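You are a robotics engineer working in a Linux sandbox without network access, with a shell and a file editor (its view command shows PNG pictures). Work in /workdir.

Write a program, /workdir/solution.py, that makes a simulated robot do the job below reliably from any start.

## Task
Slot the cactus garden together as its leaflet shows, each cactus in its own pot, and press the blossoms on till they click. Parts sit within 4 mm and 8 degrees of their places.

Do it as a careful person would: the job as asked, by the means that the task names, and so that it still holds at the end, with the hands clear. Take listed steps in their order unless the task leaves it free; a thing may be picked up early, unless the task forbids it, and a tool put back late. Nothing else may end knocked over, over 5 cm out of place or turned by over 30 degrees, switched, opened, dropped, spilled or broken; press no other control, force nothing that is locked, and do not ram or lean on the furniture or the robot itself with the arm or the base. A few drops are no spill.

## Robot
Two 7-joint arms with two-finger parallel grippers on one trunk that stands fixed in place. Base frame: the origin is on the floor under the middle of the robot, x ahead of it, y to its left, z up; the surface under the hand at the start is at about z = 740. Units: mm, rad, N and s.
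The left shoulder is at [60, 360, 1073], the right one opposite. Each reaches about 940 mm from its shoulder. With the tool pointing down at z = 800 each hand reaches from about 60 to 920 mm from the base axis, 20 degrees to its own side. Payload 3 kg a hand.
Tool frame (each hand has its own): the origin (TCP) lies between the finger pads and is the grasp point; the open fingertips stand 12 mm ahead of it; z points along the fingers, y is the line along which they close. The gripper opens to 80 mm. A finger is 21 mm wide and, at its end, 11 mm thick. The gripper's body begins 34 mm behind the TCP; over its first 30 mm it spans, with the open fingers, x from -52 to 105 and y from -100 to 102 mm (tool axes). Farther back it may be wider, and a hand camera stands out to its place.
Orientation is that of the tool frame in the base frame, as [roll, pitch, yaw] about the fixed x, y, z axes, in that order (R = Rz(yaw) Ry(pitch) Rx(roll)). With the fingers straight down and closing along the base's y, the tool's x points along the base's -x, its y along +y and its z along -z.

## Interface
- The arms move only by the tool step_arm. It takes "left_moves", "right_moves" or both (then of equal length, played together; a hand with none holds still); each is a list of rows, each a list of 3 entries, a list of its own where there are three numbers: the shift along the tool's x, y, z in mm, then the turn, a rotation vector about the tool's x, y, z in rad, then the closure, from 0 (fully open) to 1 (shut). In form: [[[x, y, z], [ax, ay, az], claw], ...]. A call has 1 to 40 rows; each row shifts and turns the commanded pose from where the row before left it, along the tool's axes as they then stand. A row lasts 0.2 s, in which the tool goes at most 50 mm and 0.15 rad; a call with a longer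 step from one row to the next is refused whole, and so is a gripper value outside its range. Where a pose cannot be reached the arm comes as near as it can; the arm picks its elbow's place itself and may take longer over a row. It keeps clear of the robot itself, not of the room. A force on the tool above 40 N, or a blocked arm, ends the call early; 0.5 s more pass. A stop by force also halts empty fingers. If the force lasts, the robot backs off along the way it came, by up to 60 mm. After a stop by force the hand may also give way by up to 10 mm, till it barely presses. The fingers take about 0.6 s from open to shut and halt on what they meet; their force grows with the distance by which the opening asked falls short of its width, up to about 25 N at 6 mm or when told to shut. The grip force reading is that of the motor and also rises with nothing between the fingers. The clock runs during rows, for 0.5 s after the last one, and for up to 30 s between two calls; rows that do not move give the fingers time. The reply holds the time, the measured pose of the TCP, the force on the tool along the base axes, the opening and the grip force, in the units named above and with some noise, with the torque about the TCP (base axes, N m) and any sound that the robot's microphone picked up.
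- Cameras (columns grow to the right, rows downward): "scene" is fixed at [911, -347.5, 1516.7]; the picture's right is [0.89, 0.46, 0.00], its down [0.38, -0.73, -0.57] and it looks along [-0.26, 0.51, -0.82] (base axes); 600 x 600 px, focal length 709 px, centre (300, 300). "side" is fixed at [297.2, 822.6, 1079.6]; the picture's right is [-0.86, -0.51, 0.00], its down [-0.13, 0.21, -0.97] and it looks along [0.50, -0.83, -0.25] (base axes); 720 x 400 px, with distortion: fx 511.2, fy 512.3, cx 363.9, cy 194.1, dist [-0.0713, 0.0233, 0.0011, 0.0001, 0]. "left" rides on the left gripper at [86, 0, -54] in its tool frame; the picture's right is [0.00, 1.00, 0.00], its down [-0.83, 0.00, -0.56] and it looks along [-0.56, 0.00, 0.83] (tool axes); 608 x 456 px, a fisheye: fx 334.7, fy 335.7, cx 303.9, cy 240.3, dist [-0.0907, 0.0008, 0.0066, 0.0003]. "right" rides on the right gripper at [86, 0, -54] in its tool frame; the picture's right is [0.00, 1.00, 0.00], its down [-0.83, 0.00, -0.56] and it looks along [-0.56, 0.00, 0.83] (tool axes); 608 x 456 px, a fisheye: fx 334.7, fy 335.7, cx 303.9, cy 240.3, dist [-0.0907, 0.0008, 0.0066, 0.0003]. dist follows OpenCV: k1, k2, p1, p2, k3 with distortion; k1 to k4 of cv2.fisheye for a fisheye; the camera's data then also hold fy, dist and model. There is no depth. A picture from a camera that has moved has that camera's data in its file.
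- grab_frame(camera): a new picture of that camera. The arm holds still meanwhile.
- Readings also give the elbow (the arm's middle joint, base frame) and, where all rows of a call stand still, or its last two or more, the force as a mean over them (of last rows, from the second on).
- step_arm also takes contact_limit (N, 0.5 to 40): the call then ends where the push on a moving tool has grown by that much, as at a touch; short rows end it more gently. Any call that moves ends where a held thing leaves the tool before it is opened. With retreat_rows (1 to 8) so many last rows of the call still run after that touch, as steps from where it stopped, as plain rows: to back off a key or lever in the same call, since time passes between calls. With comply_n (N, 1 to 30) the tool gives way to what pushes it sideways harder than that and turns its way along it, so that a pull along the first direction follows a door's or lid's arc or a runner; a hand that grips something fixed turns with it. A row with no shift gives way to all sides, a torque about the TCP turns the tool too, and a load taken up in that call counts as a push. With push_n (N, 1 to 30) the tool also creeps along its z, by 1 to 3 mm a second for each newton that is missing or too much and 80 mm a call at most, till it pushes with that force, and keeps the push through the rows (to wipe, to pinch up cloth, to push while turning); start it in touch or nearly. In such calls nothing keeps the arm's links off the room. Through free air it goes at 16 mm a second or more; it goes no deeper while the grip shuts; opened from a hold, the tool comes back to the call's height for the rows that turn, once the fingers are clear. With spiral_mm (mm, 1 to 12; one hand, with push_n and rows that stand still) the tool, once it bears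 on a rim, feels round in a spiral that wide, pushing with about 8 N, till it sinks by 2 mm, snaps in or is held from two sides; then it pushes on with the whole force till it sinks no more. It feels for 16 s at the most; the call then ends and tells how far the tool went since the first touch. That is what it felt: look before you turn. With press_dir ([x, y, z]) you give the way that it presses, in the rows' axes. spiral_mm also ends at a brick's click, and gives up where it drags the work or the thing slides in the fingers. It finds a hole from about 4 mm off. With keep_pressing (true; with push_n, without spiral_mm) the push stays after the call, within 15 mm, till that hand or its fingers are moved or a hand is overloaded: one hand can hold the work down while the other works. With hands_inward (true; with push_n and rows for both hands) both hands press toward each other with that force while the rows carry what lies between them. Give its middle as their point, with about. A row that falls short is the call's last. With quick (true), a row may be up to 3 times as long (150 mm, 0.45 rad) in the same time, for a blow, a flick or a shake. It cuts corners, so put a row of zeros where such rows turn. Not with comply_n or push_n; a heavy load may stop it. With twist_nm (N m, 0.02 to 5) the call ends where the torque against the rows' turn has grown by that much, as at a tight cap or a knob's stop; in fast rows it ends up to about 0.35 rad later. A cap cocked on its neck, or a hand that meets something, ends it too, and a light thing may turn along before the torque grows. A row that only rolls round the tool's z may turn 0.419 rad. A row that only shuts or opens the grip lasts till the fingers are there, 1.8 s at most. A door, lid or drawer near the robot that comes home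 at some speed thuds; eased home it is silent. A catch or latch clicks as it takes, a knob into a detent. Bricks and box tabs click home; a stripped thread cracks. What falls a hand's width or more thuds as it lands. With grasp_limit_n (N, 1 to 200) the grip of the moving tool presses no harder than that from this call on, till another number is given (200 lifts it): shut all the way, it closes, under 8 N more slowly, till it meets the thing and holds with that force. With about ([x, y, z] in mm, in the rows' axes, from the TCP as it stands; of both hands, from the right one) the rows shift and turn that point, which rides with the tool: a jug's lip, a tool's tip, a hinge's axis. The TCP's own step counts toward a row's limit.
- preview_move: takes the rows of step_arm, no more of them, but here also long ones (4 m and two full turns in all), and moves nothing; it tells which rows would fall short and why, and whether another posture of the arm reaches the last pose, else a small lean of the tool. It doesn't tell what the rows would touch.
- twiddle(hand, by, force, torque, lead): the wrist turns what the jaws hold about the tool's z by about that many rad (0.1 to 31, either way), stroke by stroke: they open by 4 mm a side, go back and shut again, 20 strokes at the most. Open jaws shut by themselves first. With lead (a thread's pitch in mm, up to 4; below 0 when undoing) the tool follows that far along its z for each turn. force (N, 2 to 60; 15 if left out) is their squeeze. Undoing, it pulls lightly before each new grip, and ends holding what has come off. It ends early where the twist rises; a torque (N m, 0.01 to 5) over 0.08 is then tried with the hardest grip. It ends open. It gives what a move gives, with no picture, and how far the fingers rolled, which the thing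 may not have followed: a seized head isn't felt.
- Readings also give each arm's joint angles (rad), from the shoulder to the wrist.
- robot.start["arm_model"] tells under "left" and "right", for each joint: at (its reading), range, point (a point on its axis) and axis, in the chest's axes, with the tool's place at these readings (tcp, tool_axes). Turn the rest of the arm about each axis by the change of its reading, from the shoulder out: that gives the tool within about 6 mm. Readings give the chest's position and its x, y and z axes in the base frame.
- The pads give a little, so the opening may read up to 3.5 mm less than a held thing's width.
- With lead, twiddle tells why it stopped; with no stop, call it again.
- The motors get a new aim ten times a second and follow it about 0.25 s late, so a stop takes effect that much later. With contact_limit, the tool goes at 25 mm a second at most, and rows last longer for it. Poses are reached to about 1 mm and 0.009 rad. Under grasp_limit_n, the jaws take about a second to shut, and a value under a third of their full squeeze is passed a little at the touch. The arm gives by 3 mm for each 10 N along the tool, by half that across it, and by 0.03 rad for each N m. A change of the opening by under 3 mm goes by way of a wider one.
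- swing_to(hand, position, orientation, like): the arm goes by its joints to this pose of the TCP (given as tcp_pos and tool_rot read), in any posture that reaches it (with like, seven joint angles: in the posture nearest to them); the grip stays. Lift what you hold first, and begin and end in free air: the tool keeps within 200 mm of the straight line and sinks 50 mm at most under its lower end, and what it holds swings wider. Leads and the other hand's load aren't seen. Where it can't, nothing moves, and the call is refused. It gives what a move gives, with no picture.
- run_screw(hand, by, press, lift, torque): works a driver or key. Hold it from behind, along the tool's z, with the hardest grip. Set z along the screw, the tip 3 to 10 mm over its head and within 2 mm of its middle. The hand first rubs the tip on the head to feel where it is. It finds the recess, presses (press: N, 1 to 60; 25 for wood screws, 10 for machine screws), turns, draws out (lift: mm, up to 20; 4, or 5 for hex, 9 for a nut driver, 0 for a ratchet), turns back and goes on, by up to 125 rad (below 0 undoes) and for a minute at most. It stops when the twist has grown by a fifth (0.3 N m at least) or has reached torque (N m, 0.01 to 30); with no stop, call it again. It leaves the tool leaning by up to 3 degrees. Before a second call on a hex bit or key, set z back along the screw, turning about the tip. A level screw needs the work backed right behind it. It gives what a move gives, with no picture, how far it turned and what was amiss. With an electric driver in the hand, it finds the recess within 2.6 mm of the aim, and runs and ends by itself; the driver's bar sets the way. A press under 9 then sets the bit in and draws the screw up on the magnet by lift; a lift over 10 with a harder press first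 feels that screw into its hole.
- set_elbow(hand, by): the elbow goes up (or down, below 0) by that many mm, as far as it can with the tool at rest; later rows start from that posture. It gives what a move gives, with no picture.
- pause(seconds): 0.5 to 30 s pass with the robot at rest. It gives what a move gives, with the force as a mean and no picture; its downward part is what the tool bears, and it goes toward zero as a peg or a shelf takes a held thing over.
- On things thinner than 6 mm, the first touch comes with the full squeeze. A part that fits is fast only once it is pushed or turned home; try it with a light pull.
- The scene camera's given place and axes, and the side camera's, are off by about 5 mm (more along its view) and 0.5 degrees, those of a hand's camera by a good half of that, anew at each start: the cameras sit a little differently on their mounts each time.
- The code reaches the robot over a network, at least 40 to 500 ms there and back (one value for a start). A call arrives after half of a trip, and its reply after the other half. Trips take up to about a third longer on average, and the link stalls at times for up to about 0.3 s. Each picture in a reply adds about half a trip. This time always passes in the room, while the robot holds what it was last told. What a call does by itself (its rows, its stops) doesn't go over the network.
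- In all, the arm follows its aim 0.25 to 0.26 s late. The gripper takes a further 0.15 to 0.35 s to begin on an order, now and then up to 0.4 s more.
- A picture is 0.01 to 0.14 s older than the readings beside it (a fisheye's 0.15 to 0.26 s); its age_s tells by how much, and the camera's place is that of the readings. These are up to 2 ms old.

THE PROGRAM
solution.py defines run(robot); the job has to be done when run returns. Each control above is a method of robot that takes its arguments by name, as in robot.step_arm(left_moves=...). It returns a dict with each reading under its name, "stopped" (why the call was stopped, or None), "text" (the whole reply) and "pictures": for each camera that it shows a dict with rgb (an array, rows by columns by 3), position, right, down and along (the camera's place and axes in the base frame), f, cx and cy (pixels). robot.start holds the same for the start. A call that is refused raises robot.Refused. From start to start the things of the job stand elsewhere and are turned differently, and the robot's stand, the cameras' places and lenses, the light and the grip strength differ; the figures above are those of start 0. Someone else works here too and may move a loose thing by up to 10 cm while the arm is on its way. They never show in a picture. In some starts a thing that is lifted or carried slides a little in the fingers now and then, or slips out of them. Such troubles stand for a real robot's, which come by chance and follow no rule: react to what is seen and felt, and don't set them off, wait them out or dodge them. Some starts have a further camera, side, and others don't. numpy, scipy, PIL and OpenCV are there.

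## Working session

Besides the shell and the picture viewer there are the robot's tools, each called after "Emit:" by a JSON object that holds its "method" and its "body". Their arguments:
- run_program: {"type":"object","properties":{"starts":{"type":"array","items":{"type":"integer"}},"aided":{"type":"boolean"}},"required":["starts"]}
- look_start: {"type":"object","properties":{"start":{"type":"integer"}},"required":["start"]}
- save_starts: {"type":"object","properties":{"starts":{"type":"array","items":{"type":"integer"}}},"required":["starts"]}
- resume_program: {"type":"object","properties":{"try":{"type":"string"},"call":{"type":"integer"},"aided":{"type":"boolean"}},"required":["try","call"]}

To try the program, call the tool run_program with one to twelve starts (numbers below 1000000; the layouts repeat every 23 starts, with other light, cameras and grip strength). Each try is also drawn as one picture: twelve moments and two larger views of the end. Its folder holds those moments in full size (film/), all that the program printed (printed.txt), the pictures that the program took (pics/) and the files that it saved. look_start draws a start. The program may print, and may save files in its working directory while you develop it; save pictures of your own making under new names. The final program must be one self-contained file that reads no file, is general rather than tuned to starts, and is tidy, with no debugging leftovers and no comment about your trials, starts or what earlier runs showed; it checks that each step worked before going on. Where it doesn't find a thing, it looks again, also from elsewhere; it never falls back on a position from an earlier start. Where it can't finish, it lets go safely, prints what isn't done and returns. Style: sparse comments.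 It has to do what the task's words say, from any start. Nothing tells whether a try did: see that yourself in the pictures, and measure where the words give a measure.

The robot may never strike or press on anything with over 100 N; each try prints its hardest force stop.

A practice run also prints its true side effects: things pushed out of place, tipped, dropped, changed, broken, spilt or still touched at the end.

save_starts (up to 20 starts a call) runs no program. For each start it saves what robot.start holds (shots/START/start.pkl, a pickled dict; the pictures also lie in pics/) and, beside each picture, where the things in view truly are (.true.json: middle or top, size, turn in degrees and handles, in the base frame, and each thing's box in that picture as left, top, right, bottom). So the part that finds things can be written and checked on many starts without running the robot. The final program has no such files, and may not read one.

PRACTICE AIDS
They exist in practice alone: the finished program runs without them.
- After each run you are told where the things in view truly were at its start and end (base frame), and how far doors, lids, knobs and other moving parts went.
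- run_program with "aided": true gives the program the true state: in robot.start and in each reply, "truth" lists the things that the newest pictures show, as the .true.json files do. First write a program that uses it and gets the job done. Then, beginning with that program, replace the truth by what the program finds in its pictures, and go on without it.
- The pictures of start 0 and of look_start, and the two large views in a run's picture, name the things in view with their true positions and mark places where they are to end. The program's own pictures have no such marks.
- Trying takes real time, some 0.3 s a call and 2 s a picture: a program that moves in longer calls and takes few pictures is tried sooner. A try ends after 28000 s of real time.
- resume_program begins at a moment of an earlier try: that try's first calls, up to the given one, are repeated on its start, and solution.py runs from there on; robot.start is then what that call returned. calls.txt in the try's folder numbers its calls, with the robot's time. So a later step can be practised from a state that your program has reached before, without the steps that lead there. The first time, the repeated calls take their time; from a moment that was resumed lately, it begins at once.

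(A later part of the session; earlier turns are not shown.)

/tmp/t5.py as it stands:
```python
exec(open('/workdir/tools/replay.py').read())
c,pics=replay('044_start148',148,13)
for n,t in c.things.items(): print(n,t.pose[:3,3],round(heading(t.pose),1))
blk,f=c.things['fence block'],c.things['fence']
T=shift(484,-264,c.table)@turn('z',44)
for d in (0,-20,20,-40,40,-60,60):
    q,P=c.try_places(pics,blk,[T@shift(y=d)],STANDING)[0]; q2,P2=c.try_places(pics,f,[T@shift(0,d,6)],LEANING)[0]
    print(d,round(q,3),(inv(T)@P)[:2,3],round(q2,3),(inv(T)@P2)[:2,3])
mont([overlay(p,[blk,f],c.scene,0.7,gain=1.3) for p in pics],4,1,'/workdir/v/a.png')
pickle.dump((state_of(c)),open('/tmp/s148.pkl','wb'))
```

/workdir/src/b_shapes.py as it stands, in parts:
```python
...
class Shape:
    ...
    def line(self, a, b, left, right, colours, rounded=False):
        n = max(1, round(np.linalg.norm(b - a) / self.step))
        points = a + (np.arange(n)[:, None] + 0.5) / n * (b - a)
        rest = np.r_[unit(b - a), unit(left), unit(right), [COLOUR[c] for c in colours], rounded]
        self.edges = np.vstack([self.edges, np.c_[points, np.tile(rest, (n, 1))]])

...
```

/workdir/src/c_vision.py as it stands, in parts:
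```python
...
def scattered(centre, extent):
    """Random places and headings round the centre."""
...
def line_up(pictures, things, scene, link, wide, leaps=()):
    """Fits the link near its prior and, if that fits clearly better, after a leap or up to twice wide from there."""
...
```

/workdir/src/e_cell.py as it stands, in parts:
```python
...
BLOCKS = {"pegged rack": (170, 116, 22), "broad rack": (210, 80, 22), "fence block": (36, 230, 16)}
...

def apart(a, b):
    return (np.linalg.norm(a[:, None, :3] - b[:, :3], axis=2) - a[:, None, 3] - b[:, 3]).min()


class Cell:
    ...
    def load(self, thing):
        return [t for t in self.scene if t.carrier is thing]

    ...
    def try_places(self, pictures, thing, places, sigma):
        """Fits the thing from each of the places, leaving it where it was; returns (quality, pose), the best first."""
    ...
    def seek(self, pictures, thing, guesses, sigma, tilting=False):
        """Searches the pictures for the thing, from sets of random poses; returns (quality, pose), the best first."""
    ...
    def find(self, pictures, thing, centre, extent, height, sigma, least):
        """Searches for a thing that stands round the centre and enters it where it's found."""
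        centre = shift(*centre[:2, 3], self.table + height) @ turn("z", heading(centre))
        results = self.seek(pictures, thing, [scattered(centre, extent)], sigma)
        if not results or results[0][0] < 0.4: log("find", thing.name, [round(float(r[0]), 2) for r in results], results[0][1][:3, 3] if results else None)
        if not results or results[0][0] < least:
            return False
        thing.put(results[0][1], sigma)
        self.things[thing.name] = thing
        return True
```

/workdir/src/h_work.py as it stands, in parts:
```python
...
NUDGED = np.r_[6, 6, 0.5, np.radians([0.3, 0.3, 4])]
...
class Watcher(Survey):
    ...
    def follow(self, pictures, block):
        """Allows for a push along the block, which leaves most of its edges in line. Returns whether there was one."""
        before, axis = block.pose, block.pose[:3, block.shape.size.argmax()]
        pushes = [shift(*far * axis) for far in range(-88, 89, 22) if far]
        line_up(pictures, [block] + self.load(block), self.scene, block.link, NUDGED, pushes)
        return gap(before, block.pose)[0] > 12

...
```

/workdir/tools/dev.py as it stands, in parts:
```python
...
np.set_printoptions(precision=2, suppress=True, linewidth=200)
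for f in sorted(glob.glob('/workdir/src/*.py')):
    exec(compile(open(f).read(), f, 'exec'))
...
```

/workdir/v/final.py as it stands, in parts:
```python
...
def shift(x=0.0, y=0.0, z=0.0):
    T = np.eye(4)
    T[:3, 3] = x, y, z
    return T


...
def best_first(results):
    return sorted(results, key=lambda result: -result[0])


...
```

```bash
cd /workdir; sed -n 330,660p src/h_work.py; cat tools/replay.py
```

```text
    def check_petals(self, arm, picture):
        """Allows for a held blossom's turn about its stem; a large one calls for a new plan."""
        part = arm.held
        angle = np.degrees(between(part.pose, self.turned_pose(arm, picture))[5])
        if abs(angle) > 3:
            arm.hold(part, part.pose @ turn("z", angle))
        if abs(angle) > 10:
            raise Trouble("the %s has turned in the hand" % part.name)

    def meetings(self, giver, taker, grasp):
        """Poses of the giving hand, over the table, at which the other can come at the part; the best first."""
        space, base, rated = self.space(), self.things["base"].pose, []
        across = inv(giver.pose) @ giver.held.pose @ grasp
        for i, rotation in enumerate(Rotation.random(1500, random_state=0).as_matrix()):
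            T = shift(base[0, 3] - 70, base[1, 3] * (i % 2), self.table + (220, 260, 300)[i % 3])
            T[:3, :3] = rotation
            poses, upward = [(giver, T), (taker, T @ across)], max(T[2, 2], (T @ across)[2, 2])
            poses += [(arm, U @ shift(z=-100)) for arm, U in poses]
            if upward < 0.3 and all(arm.slack(U) > 12 for arm, U in poses):
                a, b = giver.spheres(T), taker.spheres(T @ across)
                margin = min([apart(a[11:18], b), apart(a, b[11:18]), self.wall_room(a), self.wall_room(b)]
                             + [space.hand_room(U, 80, 50) for _, U in poses]
                             + [space.room(T @ inv(giver.pose) @ giver.held.pose, giver.held.shape.boxes, 50)])
                if margin > 35:
                    rated.append((30 * upward + T[2, 3] / 10 - min([arm.slack(U) for arm, U in poses] + [25]), T))
        return [T for _, T in sorted(rated, key=lambda r: r[0])]

    def hand_over(self, plan):
        """The planned hand takes the part from the other in the air."""
        taker, giver, part = plan.arm, self.other(plan.arm), plan.job.part
        self.park(taker)
        if not any(self.travel(giver, T) for T in self.meetings(giver, taker, plan.grasp)[:10]):
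            raise Trouble("the hands find no place to meet")
        taker.grip(80)
        T, pictures = part.pose @ plan.grasp, [self.picture(giver)]
        for axis in (T[:3, 1], T[:3, 0]):
            pictures += [self.picture(taker)] if self.watch(taker, [part], T[:3, 3], axis) else []
        self.confirm(pictures, part)
        log(" meeting", between(np.eye(4), giver.slip.pose) * DEG)
        planner = Planner(self, plan.job)
        if planner.taking(planner.held[0])(plan) == np.inf:
            raise Trouble("the %s has shifted in the hand" % part.name)
        taker.grip(min(plan.width + SPARE, 80))
        if not self.travel(taker, part.pose @ plan.grasp @ shift(z=-100)):
            taker.shunned.append(plan.target)
            raise Trouble("no way to the other hand")
        try:
            taker.move(part.pose @ plan.grasp @ shift(z=-45), 15, contact_limit=6)
            taker.run([taker.pose] * 2)
            giver.run([giver.pose])
            self.confirm(pictures[1:] + [self.picture(giver), self.picture(taker)], part)
            T = part.pose @ plan.grasp
            if not (taker.move(T @ shift(z=-30), 10, contact_limit=6) and taker.move(T, 5, contact_limit=4)
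                    and taker.run([T] * 2) and taker.close_on(part, plan.width)):
                log(" short by", between(T, taker.reading) * DEG, sound(taker))
                taker.shunned.append(plan.target)
                raise Trouble("the %s hand did not get hold of the %s" % (taker.side, part.name))
        except Trouble:
            taker.grip(min(plan.width + SPARE, 80))
            taker.move(taker.pose @ shift(z=-90), 15, contact_limit=15)
            raise
        pose, giver.held = part.pose, None
        taker.hold(part, pose)
        giver.grip(min(giver.width + SPARE, 80))
        giver.move(giver.pose @ shift(z=-100), 10, contact_limit=15)
        taker.run([taker.pose])
        self.park(giver, [plan.target])
        self.check_turn(taker)

    def aim(self, plan, height, lead=None):
        """The hand's pose that holds the part so high over its seat."""
        job, attitude = plan.job, plan.ending if lead is None else lead
        return job.host.pose @ plan.seat @ shift(z=height) @ attitude @ inv(job.part.pose) @ plan.arm.pose

    def place(self, plan):
        job, arm, observer = plan.job, plan.arm, self.other(plan.arm)
        job.part.aim = job.host.pose @ plan.seat
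        if not self.travel(arm, self.aim(plan, plan.entry + 25)):
            self.park(observer, [plan.target])
            if not self.travel(arm, self.aim(plan, plan.entry + 25)):
                arm.shunned.append(plan.target)
                raise Trouble("no way to the place of the " + job.part.name)
        for _ in range(2):
            self.hover(plan)
            mark(self, "hover " + job.part.name, plan)
            if not arm.reaches(straight(arm.pose, self.aim(plan, 0), 15)):
                log(" observer away")
                self.park(observer, [plan.target])
            if self.insert(plan):
                return self.release(plan)
            arm.move(self.aim(plan, plan.entry + 12, job.lead), 10)
            arm.hold(job.part, job.part.pose)
        arm.shunned.append(plan.target)
        job.host.missing = not job.host.shape.falls
        raise Trouble("the %s won't go in" % job.part.name)

    def hover(self, plan):
        """Lines the part up just over its place, by both cameras."""
        job, arm, observer = plan.job, plan.arm, self.other(plan.arm)
        place = act(job.host.pose @ plan.seat, job.depth * Z)
        poses = [raised(arm.pose, h) for h in (60, -plan.entry / 2, -plan.entry - 20)]
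        watching = self.watch(observer, [job.part, job.host], place, sightline(job.part, arm.pose), poses)
        for look in range(5):
            pictures = [self.picture(a) for a in [arm] + [observer] * watching]
            if not look and not job.host.shape.falls and self.follow(pictures, job.host):
                raise Trouble("the %s has been moved" % job.host.name)
            self.confirm(pictures, job.part, job.host)
            if job.clicks:
                self.check_petals(arm, pictures[0])
            log(" slip", between(np.eye(4), arm.slip.pose) * DEG, "off", between(job.host.pose @ plan.seat, job.part.pose) * DEG, watching)
            start, target = arm.pose, self.aim(plan, plan.entry + (3 if look else 5), job.lead)
            if not (arm.move(target, 10, contact_limit=8) and arm.run([target] * 2)):
                if "other arm" in arm.reply["text"]:
                    self.blind.append(pictures[-1].pose[:3, 3])
                    self.park(observer, [plan.target])
                else:
                    arm.shunned.append(plan.target)
                raise Trouble("the %s hand can't line up the %s" % (arm.side, job.part.name))
            if look and np.less(gap(start, target), (4.5, 2.5)).all():
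                return

    def insert(self, plan):
        """Lowers the part; where it meets an edge on the way, it tries a little to each side."""
        job, arm = plan.job, plan.arm
        axes, start = (job.host.pose @ plan.seat)[:3, :3], arm.pose
        ends = [self.aim(plan, 1, job.lead)] * (job.lead is not None) + [self.aim(plan, -3)]
        for offset in job.offsets if job.depth else job.offsets[:1]:
            sunk = max(0, (start - arm.pose)[:3, 3] @ axes[:, 2] - 2.5)
            above = shift(*axes @ (offset - sunk * Z)) @ start
            way = [shift(*axes[:, 2] * 2.5) @ arm.pose, above, above] if offset.any() else [start]
            for T in ends:
                way += straight(way[-1], shift(*axes @ offset) @ T, 1.2 if job.depth < 30 else 2.5, 0.004)
            arm.run(way, contact_limit=4)
            left = (arm.reading - ends[-1])[:3, 3] @ axes[:, 2] - 3
            log(" insert", offset[:2], left, bool(arm.reply["stopped"]), sound(arm))
            if job.clicks and not job.part.clicked and left < PEG - 2:
                arm.move(shift(*axes @ (offset - 4 * Z)) @ ends[-1], 1.2, contact_limit=14)
                log(" press", (arm.reading - ends[-1])[:3, 3] @ axes[:, 2] - 3, sound(arm))
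            if job.part.clicked if job.clicks else left < 2.5:
                return True
            if offset.any() and (start - arm.reading)[:3, 3] @ axes[:, 2] < 0.8:
                break
        return False

    def release(self, plan):
        job, arm, part = plan.job, plan.arm, plan.job.part
        arm.held, part.strayed = None, False
        part.put(job.host.pose @ plan.seat, PLAY if job.depth else AT_REST, job.host)
        arm.grip(release_opening(plan))
        arm.move(raised(arm.pose, 50), 10)
        self.confirm([self.picture(a) for a in self.arms], part, least=PLAINLY_SEEN)
        log(" placed", between(job.host.pose @ plan.seat, part.pose) * DEG)

    def examine(self, job):
        """Takes a closer look, from two sides, at a part that seems to sit not quite right."""
        if self.seated(job) or not self.seated(job, 6):
            return
        part, pictures = job.part, []
        seat = min((job.host.pose @ job.seat @ turn("z", a) for a in job.turns), key=lambda T: gap(T, part.pose)[1])
        part.put(seat, PLAY, job.host)
        for arm, axis in zip(self.arms, (X, unit(X + Y))):
            self.park(self.other(arm))
            if self.watch(arm, [part, job.host], act(seat, job.depth * Z), seat[:3, :3] @ axis):
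                pictures.append(self.picture(arm))
        self.confirm(pictures, part)
        log(" examined", part.name, len(pictures), between(seat, part.pose) * DEG)

    def recover(self):
        """After a mishap the hands rise clear of the things, and what's missing is looked for."""
        for arm in self.arms:
            arm.run([arm.pose] * 3)
            if self.space().hand_room(arm.pose, arm.width) < 15:
                arm.move(raised(arm.pose, 50), 10, contact_limit=15)
            if not arm.held and self.space().hand_room(arm.pose, 80) > 5:
                arm.grip(80)
        for thing in self.scene:
            if thing.missing and thing.carrier in self.arms:
                self.look_in_hand(thing.carrier)
            elif thing.missing:
                self.look_for(thing)

    def seated(self, job, leeway=1):
        part, middle = job.part, shift(z=job.part.shape.height / 2)
        if part.carrier in self.arms or part.missing:
            return False
        pose = inv(job.host.pose) @ part.pose @ middle
        gaps = np.array([gap(job.seat @ turn("z", angle) @ middle, pose) for angle in job.turns])
        return part.clicked and gaps[0, 0] < 6 * leeway if job.clicks else (gaps / leeway < job.tolerance).all(1).any()

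    def done(self, job):
        """Whether the part is seated; if so, it counts as riding on its host from now on."""
        if not self.seated(job):
            return False
        job.part.strayed = False
        job.part.put(job.part.pose, PLAY, job.host)
        return True

    def advance(self, job, early):
        """Takes the part one stage on; if it's early, only towards a better grasp. Returns whether there was one."""
        part, planner = job.part, Planner(self, job, early)
        barred = self.load(part) or any(t.strayed for t in ancestors(job.host))
        plan = not barred and planner.plan() or None
        log(part.name, describe(plan, self), "HELD" * len(planner.held))
        if planner.held and not plan:
            job.slides = max(job.slides - 1, 0)
            self.set_down(part.carrier)
        elif planner.held:
            (self.place if plan.arm is part.carrier else self.hand_over)(plan)
        elif not plan or early and plan.job is job:
            return False
        elif plan.width:
            self.pick(plan)
        else:
            job.slides -= 1
            self.slide(plan)
        return True

    def keep_in_touch(self):
        """Breaks the silence on the link between two long spells of planning."""
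        self.robot.pause(seconds=0.5)

    def install(self, job, early=False):
        """Works on the job till it's done or there's no way on."""
        troubles, mended = 0, 0
        self.keep_in_touch()
        for _ in range(30):
            try:
                if mended < troubles:
                    self.recover()
                    mended = troubles
                self.examine(job)
                if self.done(job) or not self.advance(job, early):
                    return
            except Trouble as trouble:
                troubles += 1
                if isinstance(trouble, Lost) or troubles > 10:
                    raise
                print("Trying again:", trouble)
                log("TROUBLE", trouble)
                mark(self, "trouble")
        raise Lost("too many tries with the " + job.part.name)

    def make_way(self, job, halves):
        """Stands a cactus half that keeps the hand from a pot, or from its pocket, in the fence's empty block."""
        places, options = (job.part.pose, job.host.pose @ job.seat), []
        nearest = [min(halves, key=lambda other: gap(other.part.pose, T)[0]) for T in places]
        for half, y in itertools.product(dict.fromkeys(nearest), (70, -70)):
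            self.keep_in_touch()
            aside = Job(half.part, self.things["fence block"], shift(0, y, 6), SLOT_DEPTH, half.grasps)
            aside.tolerance, plans = (8, 10), Planner(self, aside).direct()
            with supposing([aside]):
                plan = plans and Planner(self, job).plan()
            options += [(-plans[0].cost - plan.cost, aside)] if plan else []
        if options:
            self.install(best_first(options)[0][1])
            self.install(job)

    def build(self, steps):
        """Always works on the first step that isn't done."""
        for job in 2 * steps[1]:
            self.install(job, early=True)
        for _ in range(len(steps) + 6):
            jobs = next(filter(None, ([job for job in jobs if not self.done(job)] for jobs in steps)), None)
            if not jobs and self.inspect([job for jobs in steps for job in jobs]):
                return
            for job in easiest_order(self, jobs or []):
                job.slides = max(job.slides, 2)
                self.install(job)
                if job.stops and not self.seated(job):
                    self.make_way(job, steps[2] + steps[3])
                compare(self, self.robot.truth, [job.part.name, 'base'])
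                mark(self, job.part.name + ' done')

    def inspect(self, jobs):
        """Looks the garden over from several sides. Returns whether all the jobs are done."""
        pictures = self.overview(act(self.things["base"].pose, 60 * Z), 270)
        self.track(pictures, self.things["base"])
        for job in jobs:
            line_up(pictures, [job.part], self.scene, job.part.link, ASKEW)
            share = agreement(pictures, [job.part], self.scene, 0.3)
            log(" inspect", job.part.name, share, between(job.host.pose @ job.seat, job.part.pose) * DEG)
            if share < BORNE_OUT:
                self.relocate(pictures, job.part)
        keep(self, pictures)
        for job in jobs:
            with contextlib.suppress(Trouble):
                self.examine(job)
        return all(map(self.seated, jobs))

    def withdraw(self):
        """Lets go of what's still held, at worst on what lies under the hand, and takes the hands clear."""
        for arm in self.arms:
            with contextlib.suppress(Trouble, self.robot.Refused):
                if arm.held:
                    self.set_down(arm)
            with contextlib.suppress(Trouble, self.robot.Refused):
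                if arm.held:
                    arm.move(raised(arm.pose, self.table - arm.pose[2, 3]), 5, contact_limit=4)
                if arm.held and arm.reply["stopped"]:
                    self.let_go(arm)
        for arm in self.arms if self.things else ():
            with contextlib.suppress(Trouble, self.robot.Refused):
                if self.space().hand_room(arm.pose, arm.width) < 15:
                    arm.move(raised(arm.pose, 50), 10, contact_limit=15)
                self.park(arm)


def run(robot):
    builder, steps = Builder(robot), []
    try:
        builder.survey()
        steps = leaflet_steps(builder.things)
        builder.build(steps)
    except Exception as trouble:
        print("Can't go on:", trouble)
        log(traceback.format_exc())
    builder.withdraw()
    left = [job.part.name for jobs in steps for job in jobs if not builder.seated(job)] if steps else ["everything"]
    print("Not done: " + ", ".join(left) if left else "The cactus garden is complete.")


exec(open('/workdir/tools/dev.py').read())
import os; os.chdir('/tmp')
def log(*a): print(*[round(float(x), 2) if isinstance(x, (float, np.floating)) else x for x in a],flush=True)
def keep(*a): pass
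def stored(c,run,name):
    side='left' if 'left' in name else 'right'; arm=c.arms[side=='right']
    d=json.load(open(f'/workdir/runs/{run}/pics/{name}.json')); d['rgb']=cv2.imread(f'/workdir/runs/{run}/pics/{name}.png')[:,:,::-1].copy()
    d={k:np.array(v) if isinstance(v,list) else v for k,v in d.items()}
    hand=camera_pose(d)@inv(c.nominal[side])
    return Picture(d,[Link(hand,spread(0.5,0.15)),arm.mount],arm.white,[(hand,hand_boxes(80)[:-1])])
def replay(run,start,count=14):
    c=Builder(Fake(f'/workdir/shots/{start}/start.pkl')); c.nominal={a.side:a.mount.pose.copy() for a in c.arms}
    names=[os.path.basename(f)[:-4] for f in sorted(glob.glob(f'/workdir/runs/{run}/pics/*.png')) if not os.path.basename(f).startswith('000')]
    above=[c.picture(a,c.robot.start['pictures'][a.side]) for a in c.arms]
    board,above=c.find_board(above); pics=[stored(c,run,n) for n in names[:count]]; rest=names[count:]
    def overview(*a,**k):
        print('overview',rest[:3]); out=[stored(c,run,n) for n in rest[:3]]; del rest[:3]; return out
    c.overview=overview
    c.calibrate(pics,board); c.find_leaflets(above+pics,board); c.find_kit(pics)
    return c,pics
```

```bash
cd /workdir; sed -n 1,170p src/g_jobs.py
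```

```text
# ---------------------------------------------------------------- the leaflet's steps

# offsets to try at a slot, in sweeps because the joints stick, and at a hole
ACROSS = np.outer([0, 0.6, -0.6, -1.2, -1.8, -2.3, -1.5, -0.9, -0.3, 0.3, 0.9, 1.3, 1.8, 2.3], X)
AROUND = 1.3 * np.array([(0, 0, 0), (1, 0, 0), (-1, 0, 0), (0, 1, 0), (0, -1, 0),
                         (1, 1, 0), (-1, -1, 0), (1, -1, 0), (-1, 1, 0)])
TILTS = (0, 8, -8, 15, -15, 22, -22, 30, -30)
SLOT_DEPTH, POCKET_DEPTH, POT_DEPTH, PEG = 10.0, 6.0, 26.0, 8.0
SEATED = ((np.eye(4), 0),)
FINGERTIPS = lattice((-9, 9), (-9, 9), [12])
BRINK = 20.0  # the least way from a part's middle to where the table may end


class Job:
    """One part to be put in one place.

    seat: its pose on the host when done, but for the turns that leave it alike; depth: how far it slides in;
    grasps: hand poses on the part, each with the width between the pads and a cost;
    endings: poses on the seat at which it may be let go, each with a cost;
    stops: jobs that set the part down on the way, for a better grasp; after: jobs that will be in its way."""

    def __init__(self, part, host, seat, depth, grasps, turns=(0, 180), endings=SEATED):
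        self.part, self.host, self.seat, self.depth = part, host, seat, depth
        self.grasps, self.turns, self.endings = grasps, turns, endings
        self.stops, self.after, self.slides, self.lead, self.clicks = [], [], 3, None, False
        self.tolerance = (3.2, 6.5)
        self.offsets = ACROSS if part.shape.mask is not None else AROUND


def clear_of_palm(part, grasps):
    return [g for g in grasps if distance_to_boxes(act(inv(g[0]), part.shape.hull), BODY) > 3]


def grasps_on(part, height, width, yaws, tilts, cost=0.0):
    return clear_of_palm(part, [(shift(z=height) @ turn("z", yaw) @ turn("y", tilt) @ DOWN, width, cost + abs(tilt) / 10)
                                for yaw in yaws for tilt in tilts])


def interim_grasps(part):
    """Holds on the faces of a flat part, from all round, for between two changes of hands."""
    grasps = []
    for yaw, angle, aside in lattice((90, -90), range(0, 360, 30), (0, 25, -25)) if part.shape.mask is not None else ():
        frame = shift(z=part.shape.height / 2) @ turn("z", yaw) @ turn("y", angle) @ shift(aside)
        hull = act(inv(frame), part.shape.hull)
        band = hull[np.abs(hull[:, 0]) < 4, 2]
        grasps += [(frame @ shift(z=band.min() + 10), PLY, abs(aside) / 10)] if len(band) > 20 else []
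    return clear_of_palm(part, grasps)


def pot_grasps(yaws):
    """A pot may be gripped askew, near one end or just by its rim, if there's no room for better."""
    rim, grasps = border(octagon(*POT), 1), []
    for yaw, aside in lattice(yaws, (0, 9, -9)):
        skew, frame = abs((yaw + 45) % 90 - 45), turn("z", yaw) @ shift(aside)
        span = act(inv(frame), rim)
        span = span[np.abs(span[:, 0]) < 11, 1]
        frame = frame @ shift(y=(span.max() + span.min()) / 2)
        for tilt, low in lattice(TILTS + (38, -38, 45, -45), (8, 4, -1)) if skew < 23 or not aside else ():
            cost = abs(tilt) / 10 + abs(aside) / 3 + min(skew, 20) / 6 + 0.65 * (8 - low)
            grasps.append((frame @ shift(z=POT[2] - low) @ turn("y", tilt) @ DOWN, np.ptp(span), cost))
    return grasps


def lies_flat(part):
    return np.ptp(act(part.pose, part.shape.hull)[:, 2]) < 12


def touches(part):
    """Poses of the shut hand that press on the part from above; on a pot, with an edge of the fingertips."""
    shape, pose, poses = part.shape, part.pose, []
    if shape.guise:
        spots = [np.r_[act(pose, shape.height / 2 * Z)[:2], act(pose, shape.hull)[:, 2].max()]]
    else:
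        spots = act(pose, shape.hull[(shape.covers(shape.hull) > 3) & (shape.hull[:, 0] * pose[2, 0] > 0.8 * PLY / 2)])
        spots = np.random.default_rng(0).permutation(spots)[:30]
    rolls = (15, -15, 25, -25) if part.is_pot else (0, 10, -10, 20, -20)
    for yaw, tilt, roll in lattice(range(0, 360, 15), (0, 15, -15, 30, -30), rolls):
        T = turn("z", yaw + heading(pose)) @ turn("y", tilt) @ turn("x", roll) @ DOWN
        tips = act(T, FINGERTIPS)
        lowest = tips[tips[:, 2] < tips[:, 2].min() + 0.5].mean(0)
        poses += [(inv(pose) @ shift(*spot - lowest) @ T, 0, abs(tilt) / 15 + abs(roll) / 20) for spot in spots]
    return poses


def pinches(part):
    """Ways of pinching a part from above, however it lies. At a flat one they end level with its upper face."""
    shape, flat, small, grasps = part.shape, lies_flat(part), part.shape.size.max() < 30, []
    frames = [turn("x", 90), turn("x", -90)] + [turn("z", a) for a in range(0, 360, 15 if small else 90)]
    for frame, angle in itertools.product(frames, np.arange(0, 360, 7.5 if small else 10)):
        frame = frame @ turn("y", angle)
        slant = leaning(part.pose @ frame @ DOWN)
        hull = act(inv(frame), shape.hull)
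        for x in spaced(hull[:, 0].min() + 5, hull[:, 0].max() - 5, 6) if slant < (35 if flat else 66) else ():
            band = hull[np.abs(hull[:, 0] - x) < 10.5]
            for depth in (20,) if flat else (8, 11, 14, 17, 20) if small else (3.5, 8, 13, 20):
                tips = band[:, 2].min() + depth
                gripped = band[band[:, 2] < tips]
                sides = gripped[:, 1].min(), gripped[:, 1].max()
                less, more = sorted((gripped[np.abs(gripped[:, 1] - side) < 1.2][:, ::2] for side in sides), key=len)
                touch, width = np.ptp(more, axis=0), sides[1] - sides[0]
                opposed = (np.abs(less.mean(0) - more.mean(0)) < touch / 2 + (7 if small else 2)).all()
                if opposed and touch.max() > 5 and 0.8 * shape.size.min() < width < 73:
                    lever = abs(x - hull[:, 0].mean()) + abs(np.mean(sides) - hull[:, 1].mean())
                    aside = abs(((less if small else more)[:, 0].mean() + more[:, 0].mean()) / 2 - x)
                    cost = slant / 8 + 50 / touch.max() + 20 / depth + lever / 20 + aside / 2
                    grasp = frame @ shift(x, np.mean(sides), tips - 12)
                    if flat:
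                        above = act(part.pose @ frame, more.mean(0) @ [X, Z] + np.mean(sides) * Y)[2] + PLY / 2
                        hand = part.pose @ grasp
                        grasp = grasp @ shift(z=(above - act(hand, FINGERTIPS)[:, 2].min()) / hand[2, 2])
                    grasps.append((grasp, width, cost + slant / 5 * flat))
    return grasps


def brushes(part, pose, grasp, opening):
    """Whether the open hand would touch the part, standing at that pose, as it rises from the grasp."""
    return any(distance_to_boxes(act(inv(raised(pose @ grasp, h)) @ pose, part.shape.hull), hand_boxes(opening)) < -1
               for h in (0, 6, 12, 24, 40))


def fence_job(things):
    part, seat = things["fence"], shift(SLOT_OFFSET, 0, BOARD[2] - SLOT_DEPTH)
    job = Job(part, things["base"], seat, SLOT_DEPTH, grasps_on(part, 43, PLY, (90, -90), TILTS))
    job.lead = shift(y=-98) @ turn("x", 2) @ shift(y=98)
    return job


def pot_job(things, colour):
    seat, foot = shift(0, POCKETS[colour], BOARD[2] - POCKET_DEPTH), POT_FOOT[1] / 2
    endings = SEATED + tuple((shift(y=side * foot) @ turn("x", -side * roll) @ shift(y=-side * foot), 2 + roll / 3)
                             for roll in (5, 9, 13) for side in (1, -1))
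    job = Job(things[colour + " pot"], things["base"], seat, POCKET_DEPTH, pot_grasps((0, 180)), endings=endings)
    side, grasps = np.sign(POCKETS[colour]), pot_grasps(np.arange(0, 360, 7.5))
    places = [(side * y, (96 - y) / 10) for y in (68, 82, 96)] if side else [(y, 0) for y in (0, 14, -14, 28, -28)]
    spots = [(shift(-36, y, BOARD[2]) @ turn("z", angle), cost)
             for y, cost in places for angle in (0, 15, -15, 30, -30, 50, -50, 90)]
    job.stops = [Job(job.part, job.host, spot, 0, grasps, endings=[(np.eye(4), cost)])
                 for spot, cost in spots + [(shift(94), 0)]]
    return job


def broad_job(things, cactus):
    part = things["broad " + cactus]
    grasps = [g for below, cost in ((24, 0), (16, 1.5), (9, 4))
              for g in grasps_on(part, part.shape.height - below, PLY, (90, -90), TILTS, cost)]
    return Job(part, things[CACTI[cactus] + " pot"], shift(z=POT[2] - POT_DEPTH), POT_DEPTH, grasps)


def pegged_job(things, cactus):
    part, broad = things["pegged " + cactus], things["broad " + cactus]
    grasps = [g for below, cost in ((15, 0), (9, 4))
              for g in grasps_on(part, part.shape.height - below, PLY, (90, -90), TILTS, cost)]
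    endings = [(shift(z=early), early / 10) for early in (12, 15, 18, 21, 24)]
    return Job(part, broad, turn("z", 90), broad.shape.height, grasps, endings=endings)


def blossom_job(things, name, cactus):
    part, host = things[name], things["pegged " + cactus]
    grasps = grasps_on(part, 16, 22, range(30, 360, 60), TILTS) + grasps_on(part, 16, 25, range(0, 360, 60), TILTS, 2)
    job = Job(part, host, shift(z=host.shape.height - PEG) @ turn("z", 90), PEG, grasps, range(0, 360, 60))
    job.clicks = True
    return job


def sign_job(things):
    """With the cacti in place there's room only for a slanting hand that holds the sign by its ends."""
    grasps = [(shift(z=height) @ turn("y", side * tilt) @ turn("z", yaw) @ DOWN, 66, 1.5 * (height - 27))
              for height, tilt, side, yaw in lattice((27, 28.5, 30), range(40, 66, 2), (1, -1), (0, 180))]
    seat, endings = shift(-SLOT_OFFSET, 0, BOARD[2] - SLOT_DEPTH), [(shift(z=early), early) for early in (0, 2, 4)]
    job = Job(things["sign"], things["base"], seat, SLOT_DEPTH, grasps, endings=endings)
```

```bash
cd /workdir; sed -n 150,378p src/c_vision.py
```

```text
    stride = len(shape.skin) // most + 1
    skin = shape.skin[np.random.default_rng(0).permutation(len(shape.skin))[::stride]].astype(np.float32)
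    for picture in pictures:
        local = (inv(picture.pose) @ poses).astype(np.float32)
        turned = local[:, :3, :3].transpose(0, 2, 1)
        points = skin[:, :3] @ turned + local[:, None, :3, 3]
        towards = unit((turned @ -local[:, :3, 3:])[..., 0])
        uv, seen = picture.project(points)
        weight = seen * np.clip(3 * towards @ skin[:, 3:6].T - 0.3, 0, 1) * skin[:, 7] * stride
        for colour in np.unique(skin[:, 6]):
            of = skin[:, 6] == colour
            total += (sample(picture.likeness(int(colour)), uv[:, of]) * weight[:, of]).sum(1) / 255
        count += weight.clip(0).sum(1)
    return total / (count + 0.3)


def brighter(pictures, inside, outside, poses):
    """How much brighter the inside points look than their partners, for each of many poses."""
    total, count = np.zeros(len(poses)), np.zeros(len(poses))
    for picture in pictures:
        local = inv(picture.pose) @ poses
        (a, seen), (b, _) = (picture.project(points @ local[:, :3, :3].transpose(0, 2, 1) + local[:, None, :3, 3])
                             for points in (inside, outside))
        total += (seen * np.clip(sample(picture.light, a) - sample(picture.light, b), -0.3, 0.3)).sum(1)
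        count += seen.sum(1)
    return total / (count + len(inside) / 2) / 0.3


def taken(things, shape, poses):
    """For each of many poses, whether the shape's middle would lie in one of the things."""
    inside, middles = np.zeros(len(poses), bool), poses[:, :3] @ (0, 0, shape.height / 2, 1)
    for thing in things:
        local, boxes = act(inv(thing.pose), middles)[:, None], thing.shape.boxes
        inside |= ((local > boxes[:, 0] - (4, 4, 0)) & (local < boxes[:, 1] + (4, 4, 0))).all(2).any(1)
    return inside


def scattered(centre, extent):
    """Random places and headings round the centre."""
    count = int(np.clip(np.prod(extent) / 3, 3000, 24000))
    places = np.random.default_rng(0).uniform(-1, 1, (count, 3)) * (*extent, np.pi)
    T = np.tile(np.eye(4), (count, 1, 1))
    T[:, :3, :3] = Rotation.from_euler("z", places[:, 2:]).as_matrix()
    T[:, :2, 3] = places[:, :2]
    return centre @ T


def tumbled(poses):
    """The poses, half of them leaning."""
    rng, poses = np.random.default_rng(1), poses.copy()
    lean = rng.normal(size=(len(poses), 3)) * rng.choice((0, 0, 0, 0.3, 0.3, 0.8), (len(poses), 1))
    poses[:, :3, :3] = Rotation.from_rotvec(lean).as_matrix() @ poses[:, :3, :3]
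    return poses


def search(pictures, shape, poses, others, keep, tilting):
    """Leads many poses to the few free ones at which the shape best matches the colours."""
    rng, middle = np.random.default_rng(0), shift(z=shape.height / 2)
    score = colour_match(pictures, shape, poses, 30)
    rounds = (6 * keep, 60, 9, 0.3), (3 * keep, 60, 4, 0.12), (2 * keep, 60, 2, 0.05), (keep, 1, 0, 0)
    for count, brood, mm, rad in rounds:
        chosen, score, poses = [], score - taken(others, shape, poses), poses @ middle
        marks = np.c_[poses[:, :3, 3], poses[:, :3, 2] * 30 * tilting]
        for i in np.argsort(-score)[:2000]:
            if len(chosen) < count and (np.linalg.norm(marks[chosen] - marks[i], axis=1) > 22).all():
                chosen.append(i)
        poses = np.repeat(poses[chosen], brood, 0)
        noise = rng.normal(size=(len(poses), 6)) * (mm, mm, tilting * mm / 2, tilting * rad / 2, tilting * rad / 2, rad)
        noise[::brood] = 0
        poses[:, :3, 3] += noise[:, :3]
        poses[:, :3, :3] = Rotation.from_rotvec(noise[:, 3:]).as_matrix() @ poses[:, :3, :3]
        poses = poses @ inv(middle)
        score = colour_match(pictures, shape, poses)
    return list(zip(poses, score))


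class Sighting:
    """A thing's predicted edges in one picture, and the picture's edges beside each of them."""

    def __init__(self, picture, thing, scene, reach):
        self.picture, self.thing = picture, thing
        edges = thing.shape.edges
        camera = picture.pose
        local = inv(camera) @ thing.pose
        points = act(local, edges[:, :3])
        facing = -(edges[:, 6:12].reshape(-1, 2, 3) @ local[:3, :3].T * unit(points)[:, None]).sum(-1)
        uv, seen = picture.project(points)
        slope = np.stack([picture.project(points + 0.01 * e)[0] - uv for e in np.eye(3)], -1) / 0.01
        tangent = np.einsum("nij,nj->ni", slope, edges[:, 3:6] @ local[:3, :3].T)
        length = np.linalg.norm(tangent, axis=1)
        hole = edges[:, 13] == COLOUR["hole"]
        outline = (facing.max(1) > 0) & (facing.min(1) < 0)
        seen &= np.where(edges[:, 14], outline, np.where(hole, facing[:, 0], facing.max(1)) > 0.08) & (length > 0.4)
        seen[seen] = ~hidden(camera[:3, 3], act(camera, points[seen]), picture.hands, scene, thing)
        self.count = seen.sum()
        if not self.count:
            return
        self.edges, self.uv, facing, hole = edges[seen], uv[seen], facing[seen], hole[seen]
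        tangent = unit(tangent[seen])
        self.normal = tangent[:, ::-1] * (1, -1)
        self.points = act(camera, points[seen])
        self.gradient = np.einsum("ni,nij->nj", self.normal, slope[seen]) @ camera[:3, :3].T
        self.weight = np.minimum(1, length[seen] * thing.shape.step / 4)

        offsets = np.arange(-reach - 2, reach + 2.1, 0.5)
        line = self.uv[:, None] + offsets[:, None] * self.normal[:, None]
        profile = sum(sample(picture.rgb, line + k * tangent[:, None]) for k in (-1, 0, 1)) / np.float32(3 * picture.FINE)
        change = profile[:, 4:-2] - profile[:, 2:-4]
        strength = np.linalg.norm(change, axis=2)
        before, here, after = strength[:, :-2], strength[:, 1:-1], strength[:, 2:]
        contrast = here / (profile[:, 4:-4].mean(2) + 25)
        self.offsets = offsets[4:-4]
        self.found = self.offsets + 0.25 * (after - before) / np.maximum(2 * here - before - after, 1e-6)
        cue, cues = np.zeros(here.shape), np.zeros((self.count, 1))
        for side, part in ((0, slice(7, -1)), (1, slice(1, -7))):
            for colour in np.unique(self.edges[:, 12 + side]).astype(int):
                of = (self.edges[:, 12 + side] == colour) & (facing[:, side] > 0.15)
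                if colour < COLOUR["hole"] and of.any():
                    cue[of] += sample(picture.likeness(colour), line[of][:, part]) / 255
                    cues[of] += 1
        cue = np.where(cues > 0, cue / np.maximum(cues, 1), 0.5)
        darker = np.where(hole[:, None] & (change[:, 1:-1].sum(2) < 0), 0.05, 1)
        peak = (here >= before) & (here > after)
        self.merit = peak * contrast ** 2 / (contrast ** 2 + 0.07 ** 2) * (0.25 + 0.75 * cue) * darker

    def jacobian(self, link):
        J = np.zeros((self.count, 6))
        for sign, chain in ((1, self.thing.chain), (-1, self.picture.chain)):
            if link in chain:
                frame = compose(chain[:chain.index(link) + 1])
                g = self.gradient @ frame[:3, :3]
                J += sign * np.c_[g, np.cross(act(inv(frame), self.points), g)]
        return J

    def match(self, expected, tolerance):
        value = self.merit * np.exp(-0.5 * np.minimum(((self.found - expected[:, None]) / tolerance) ** 2, 60))
        best = np.arange(self.count), value.argmax(1)
        return np.where(value[best] > 0, self.found[best], expected), value[best]


def sightings(pictures, things, scene, reach):
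    found = [Sighting(p, t, scene, reach) for p in pictures for t in things]
    return [s for s in found if s.count >= 4]


def align(pictures, things, scene, link, sigma, reach=14):
    """Coarse search for one link's pose, within about twice sigma."""
    seen = sightings(pictures, things, scene, reach)
    if not seen:
        return
    J = np.vstack([s.jacobian(link) for s in seen])
    merit = np.vstack([s.merit * s.weight[:, None] for s in seen]).astype(np.float32)
    keep = slice(None, None, len(J) // 500 + 1)
    J, merit = J[keep].astype(np.float32), merit[keep]
    rng = np.random.default_rng(0)
    tries = rng.normal(size=(3000, 6)) * sigma
    tries[0] = 0
    for blur, stride in ((3.5, 0.3), (2.5, 0.15), (2.0, 0.07), (1.5, 0.0)):
        kernel = np.exp(-0.5 * (np.arange(-8, 9) / blur) ** 2)
        padded = np.pad(merit, ((0, 0), (9, 9)))
        table = np.max([np.roll(padded, k - 8, 1) * w for k, w in enumerate(kernel)], 0)
        cells = np.rint(np.float32(2 * tries) @ J.T + (2 * reach + 9)).clip(0, table.shape[1] - 1).astype(np.int16)
        score = table[np.arange(len(J)), cells].mean(1) - 0.002 * ((tries / sigma) ** 2).sum(1)
        best = tries[np.argsort(-score)[:30]]
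        tries = np.vstack([best, np.repeat(best, 40, 0) + rng.normal(size=(1200, 6)) * sigma * stride])
    link.pose = link.pose @ twist(best[0])


def refine(pictures, things, scene, links, reaches=(5, 3, 2)):
    """Least-squares fit of the links to the pictures' edges."""
    sigma = np.concatenate([link.sigma for link in links])
    for reach in reaches:
        seen = sightings(pictures, things, scene, reach)
        moving = [[link in s.thing.chain + s.picture.chain for link in links] for s in seen]
        rows = [(np.flatnonzero(np.repeat(used, 6)), np.hstack([s.jacobian(link) for link in itertools.compress(links, used)]))
                for s, used in zip(seen, moving)]
        prior = np.concatenate([between(link.pose, link.mean) for link in links])
        step = np.zeros(len(prior))
        for tolerance in np.geomspace(reach / 2, max(0.7, reach / 4), 4):
            stiffness = 1 / (sigma ** 2 + (prior - step) ** 2 / 4)  # a prior that's far off counts less
            H, b = np.diag(stiffness), stiffness * prior
            for s, (columns, J) in zip(seen, rows):
                found, value = s.match(J @ step[columns], tolerance)
                weighted = J.T * (s.weight * value)
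                H[np.ix_(columns, columns)] += weighted @ J
                b[columns] += weighted @ found
            step = np.linalg.solve(H, b)
        for link, d in zip(links, step.reshape(-1, 6)):
            link.pose = link.pose @ twist(d)


def agreement(pictures, things, scene, unseen=0.0):
    """The share of the things' visible edges that the pictures bear out."""
    seen = sightings(pictures, things, scene, 2)
    borne_out = sum(s.weight @ s.match(np.zeros(s.count), 1.0)[1] for s in seen)
    return (borne_out + 5 * unseen) / (sum(s.weight.sum() for s in seen) + 5)


def colour_shown(pictures, thing, scene):
    """How much of the thing's own colour the pictures show where it would be in view."""
    skin, shown = thing.shape.skin, 0
    skin = skin[(skin[:, 7] > 0) & (skin[:, 6] == COLOUR.get(thing.shape.colour))]
    points, normals = act(thing.pose, skin[:, :3]), skin[:, 3:6] @ thing.pose[:3, :3].T
    for picture in pictures if len(skin) else ():
        eye = picture.pose[:3, 3]
        uv, seen = picture.project(act(inv(picture.pose), points))
        facing = np.sqrt((unit(eye - points) * normals).sum(1).clip(0))
        seen &= ~hidden(eye, points, picture.hands, scene, thing)
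        shown += (seen * facing * (sample(picture.likeness(int(skin[0, 6])), uv[None]) / 255 - 0.15)).mean()
    return max(shown, 0)


def line_up(pictures, things, scene, link, wide, leaps=()):
    """Fits the link near its prior and, if that fits clearly better, after a leap or up to twice wide from there."""
    pose, mean, results = link.pose, link.mean, []
    for leap in [None, np.eye(4), *leaps]:
        link.pose, link.mean = pose, mean
        if leap is not None:
            link.pose = leap @ pose
            align(pictures, things, scene, link, wide, 30)
            link.set(link.pose)
        align(pictures, things, scene, link, link.sigma * 0.7)
        refine(pictures, things, scene, [link], (4, 2))
        colour = np.sqrt(0.02 + sum(colour_shown(pictures, thing, scene) for thing in things))
        results.append((agreement(pictures, things, scene) * colour * (0.8 if results else 1), link.pose, link.mean))
    _, link.pose, link.mean = best_first(results)[0]
    if link.pose is not results[0][1]: log("  wide", things[0].name, np.array([r[0] for r in results]) / results[0][0], between(pose, link.pose) * DEG)
```

```bash
cd /workdir; cat runs/044_start148/printed.txt; ls runs/044_start148/pics | grep png | tail -12; ls runs/044_start148; cat /tmp/kinA.txt; cat /tmp/m.py
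```

```text
Trying again: the blue pot is not to be seen in its place
Trying again: the blue pot is not to be seen in its place
Trying again: the pegged rack seems to have been moved
Trying again: the fence block has been moved
Trying again: the fingers met something at the blue pot
Trying again: the right hand can't line up the cream pot
Trying again: the right hand can't line up the cream pot
Trying again: the right hand can't line up the cream pot
Trying again: the right hand can't line up the cream pot
Trying again: the right hand can't line up the cream pot
Trying again: the right hand can't line up the cream pot
Trying again: the right hand can't line up the cream pot
Trying again: the right hand can't line up the cream pot
Trying again: the right hand can't line up the cream pot
Trying again: the right hand can't line up the cream pot
Can't go on: the right hand can't line up the cream pot
Not done: cream pot, orange pot, broad round, broad tall, broad paddle, pegged round, pegged tall, pegged paddle, blossom 0, blossom 1, blossom 2, sign
461_left.png
471_right.png
472_left.png
475_right.png
476_left.png
483_left.png
484_right.png
490_right.png
494_right.png
501_right.png
505_right.png
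506_left.png
calls.txt
film
film.png
pics
printed.txt
solution.py
11 11 ok 105 {'b': [88, -212, 92], 'o': [155, 269, -36], 'c': [107, 18, 177]} stop b, slide c, stop o, slide c, f in(0), b in(2), c in(6), o in(2)
import sys, cv2, numpy as np
run,out=sys.argv[1:3]; ims=[]
for f in sys.argv[3:]:
    n=f[:-1]+('_left' if f[-1]=='L' else '_right')
    im=cv2.imread(f'/workdir/runs/{run}/pics/{n}.png'); im=np.clip(im*1.4,0,255).astype(np.uint8); im=cv2.resize(im,None,fx=0.72,fy=0.72,interpolation=cv2.INTER_AREA); cv2.putText(im,f,(5,20),0,0.6,(0,255,255),2); ims.append(im)
while len(ims)%4: ims.append(ims[0]*0)
cv2.imwrite(out,np.vstack([np.hstack(ims[i:i+4]) for i in range(0,len(ims),4)]))
```

```bash
cd /workdir; grep -h " inspect" runs/*/printed.txt | awk '{n=$2; if ($3 !~ /^[0-9.]+$/ || n=="blossom") {n=n" "$3; v=$4} else v=$3; print n, v}' | sort -k1,2 | awk '{v=$NF; $NF=""; k=$0; c[k]++; s[k]+=v; if (!(k in m) || v<m[k]) m[k]=v} END {for (k in c) print k, c[k], s[k]/c[k], m[k]}' | sort
```

```text
(no output)
```

```bash
cd /workdir; export OMP_NUM_THREADS=1 OPENBLAS_NUM_THREADS=1; cat tools/ed.py; python3 - <<'E'
exec(open('/workdir/tools/ed.py').read())
import inspect
E
cat > /tmp/e1.py <<'E'
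import re
def sub(f,a,b):
    p='/workdir/src/'+f+'.py'; s=open(p).read(); assert s.count(a)==1,(f,a,s.count(a)); open(p,'w').write(s.replace(a,b))
sub('e_cell','''def apart(a, b):''','''def pushes(thing, pose):
    """Shifts along a long thing, which leave most of its edges in line."""
    return [shift(*far * pose[:3, thing.shape.size.argmax()]) for far in range(-88, 89, 22) if far]


def apart(a, b):''')
sub('e_cell','''        results = self.seek(pictures, thing, [scattered(centre, extent)], sigma)
''','''        results = self.seek(pictures, thing, [scattered(centre, extent)], sigma)
        if results and thing.name in BLOCKS:
            pose = results[0][1]
            results = best_first(results + self.try_places(pictures, thing, pushes(thing, pose) @ pose, sigma))
''')
sub('h_work','''        """Allows for a push along the block, which leaves most of its edges in line. Returns whether there was one."""
        before, axis = block.pose, block.pose[:3, block.shape.size.argmax()]
        pushes = [shift(*far * axis) for far in range(-88, 89, 22) if far]
        line_up(pictures, [block] + self.load(block), self.scene, block.link, NUDGED, pushes)
''','''        """Allows for a push along the block. Returns whether there was one."""
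        before = block.pose
        line_up(pictures, [block] + self.load(block), self.scene, block.link, NUDGED, pushes(block, before))
''')
E
python3 /tmp/e1.py; tools/build.sh >/dev/null 2>&1; cat tools/build.sh; head -30 tools/dev.py; time python3 /tmp/t5.py
```

```text
def sub(f, old, new, count=1):
    f='/workdir/'+f; s=open(f).read()
    assert s.count(old)>=1, ('missing', old)
    assert count!=1 or s.count(old)==1, ('many', old)
    open(f,'w').write(s.replace(old,new))
def span(f, a, b, new):
    f='/workdir/'+f; s=open(f).read()
    i=s.index(a); j=s.index(b,i+1) if b else len(s)
    open(f,'w').write(s[:i]+new+s[j:])
#!/bin/bash
# build.sh [extra files]: solution.py = src/*.py + extras
cd /workdir; cat src/*.py "$@" > solution.py; python3 -c "import ast;ast.parse(open('solution.py').read())" && wc -l solution.py
import sys, json, glob, pickle, time
sys.path.insert(0,'/workdir/tools')
import numpy as np, cv2
np.set_printoptions(precision=2, suppress=True, linewidth=200)
for f in sorted(glob.glob('/workdir/src/*.py')):
    exec(compile(open(f).read(), f, 'exec'))
from mont import mont
import cam as camtool
from truth import truth
def cam_pose(d):
    T=np.eye(4); T[:3,:4]=np.column_stack([d['right'],d['down'],d['along'],d['position']])
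    u,_,v=np.linalg.svd(T[:3,:3]); T[:3,:3]=u@v
    return T
def overlay(pic, things, scene, scale=3, crop=None, gain=1.5, reach=3):
    im=np.clip(pic.data['rgb'][:,:,::-1].astype(np.float32)*gain,0,255).astype(np.uint8)
    im=cv2.resize(im,None,fx=scale,fy=scale,interpolation=cv2.INTER_CUBIC)
    alluv=[]
    for s in sightings([pic],things,scene,reach):
        f,v=s.match(np.zeros(s.count),1.0)
        alluv.append(s.uv)
        for uv,val in zip(s.uv,v):
            c=(0,255,0) if val>0.35 else (0,255,255) if val>0.12 else (0,0,255)
            cv2.circle(im,tuple(np.rint(((uv+0.5)*scale-0.5)*16).astype(int)),16 if scale>1.5 else 8,c,-1,cv2.LINE_AA,4)
    if crop=='auto' and alluv:
        a=np.vstack(alluv); crop=(max(0,int(a[:,0].min())-15),max(0,int(a[:,1].min())-15),int(a[:,0].max())+15,int(a[:,1].max())+15)
    if crop and crop!='auto': im=im[int(crop[1]*scale):int(crop[3]*scale),int(crop[0]*scale):int(crop[2]*scale)]
    return im
exec(open('/workdir/exp/dbg.py').read())
class Fake:
    Refused=Exception
leaflet [ 681.47 -122.61  744.  ] 45.65 [318.91 231.78 744.  ] [0.16, 0.25]
leaflet [ 683.01 -119.07  743.15] 45.03 [1135.07 -570.7   743.15] [0.48, 0.09]
find fence block [0.4, 0.34, 0.34, 0.33, 0.33, 0.33, 0.32, 0.32, 0.32, 0.31, 0.3, 0.1] [ 485.02 -263.43  739.13]
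find pegged tall [0.39, 0.17] [ 776.51 -378.32  743.72]
base [ 580.14 -219.88  739.16] 44.8
leaflet [ 683.01 -119.07  743.15] 45.0
other leaflet [1135.07 -570.7   743.15] 45.0
other kit [1135.07 -570.7   739.15] 45.0
pegged rack [ 711.83 -383.55  739.03] 44.9
broad rack [406.07 -59.04 739.07] 53.9
fence block [ 485.02 -263.43  739.13] 43.2
fence [ 484.5  -264.14  745.2 ] 43.4
broad round [382.43 -91.43 742.89] 54.0
broad tall [458.78  13.92 742.36] 53.8
broad paddle [420.53 -39.06 743.22] -125.8
pegged round [ 717.63 -318.61  743.2 ] -45.0
pegged tall [ 776.51 -378.32  743.72] -45.1
pegged paddle [ 747.57 -348.53  743.03] 134.8
sign [ 352.96 -131.43  751.34] -126.1
blossom 0 [ 665.66 -372.93  760.66] -75.8
blossom 1 [ 721.99 -429.59  760.75] -15.6
blossom 2 [ 667.7  -427.28  760.77] 164.0
blue pot [ 844.32 -320.66  739.27] 53.5
orange pot [531.67 102.85 739.03] -35.6
cream pot [ 608.86 -116.12  739.36] 46.0
0 0.435 [ 1.47 -0.21] 0.506 [ 0.26 -0.45]
-20 0.44 [ 1.42 -0.22] 0.439 [  0.02 -23.42]
20 0.446 [ 1.26 -0.22] 0.443 [ 0.49 22.59]
-40 0.334 [  0.5  -42.26] 0.402 [ -0.23 -46.41]
40 0.338 [ 4.02 38.19] 0.408 [ 0.74 45.6 ]
-60 0.257 [ -0.17 -73.38] 0.381 [ -0.45 -69.43]
60 0.326 [ 3.88 61.28] 0.382 [ 0.98 68.61]
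real	1m6.377s
user	1m5.221s
sys	0m0.395s
```

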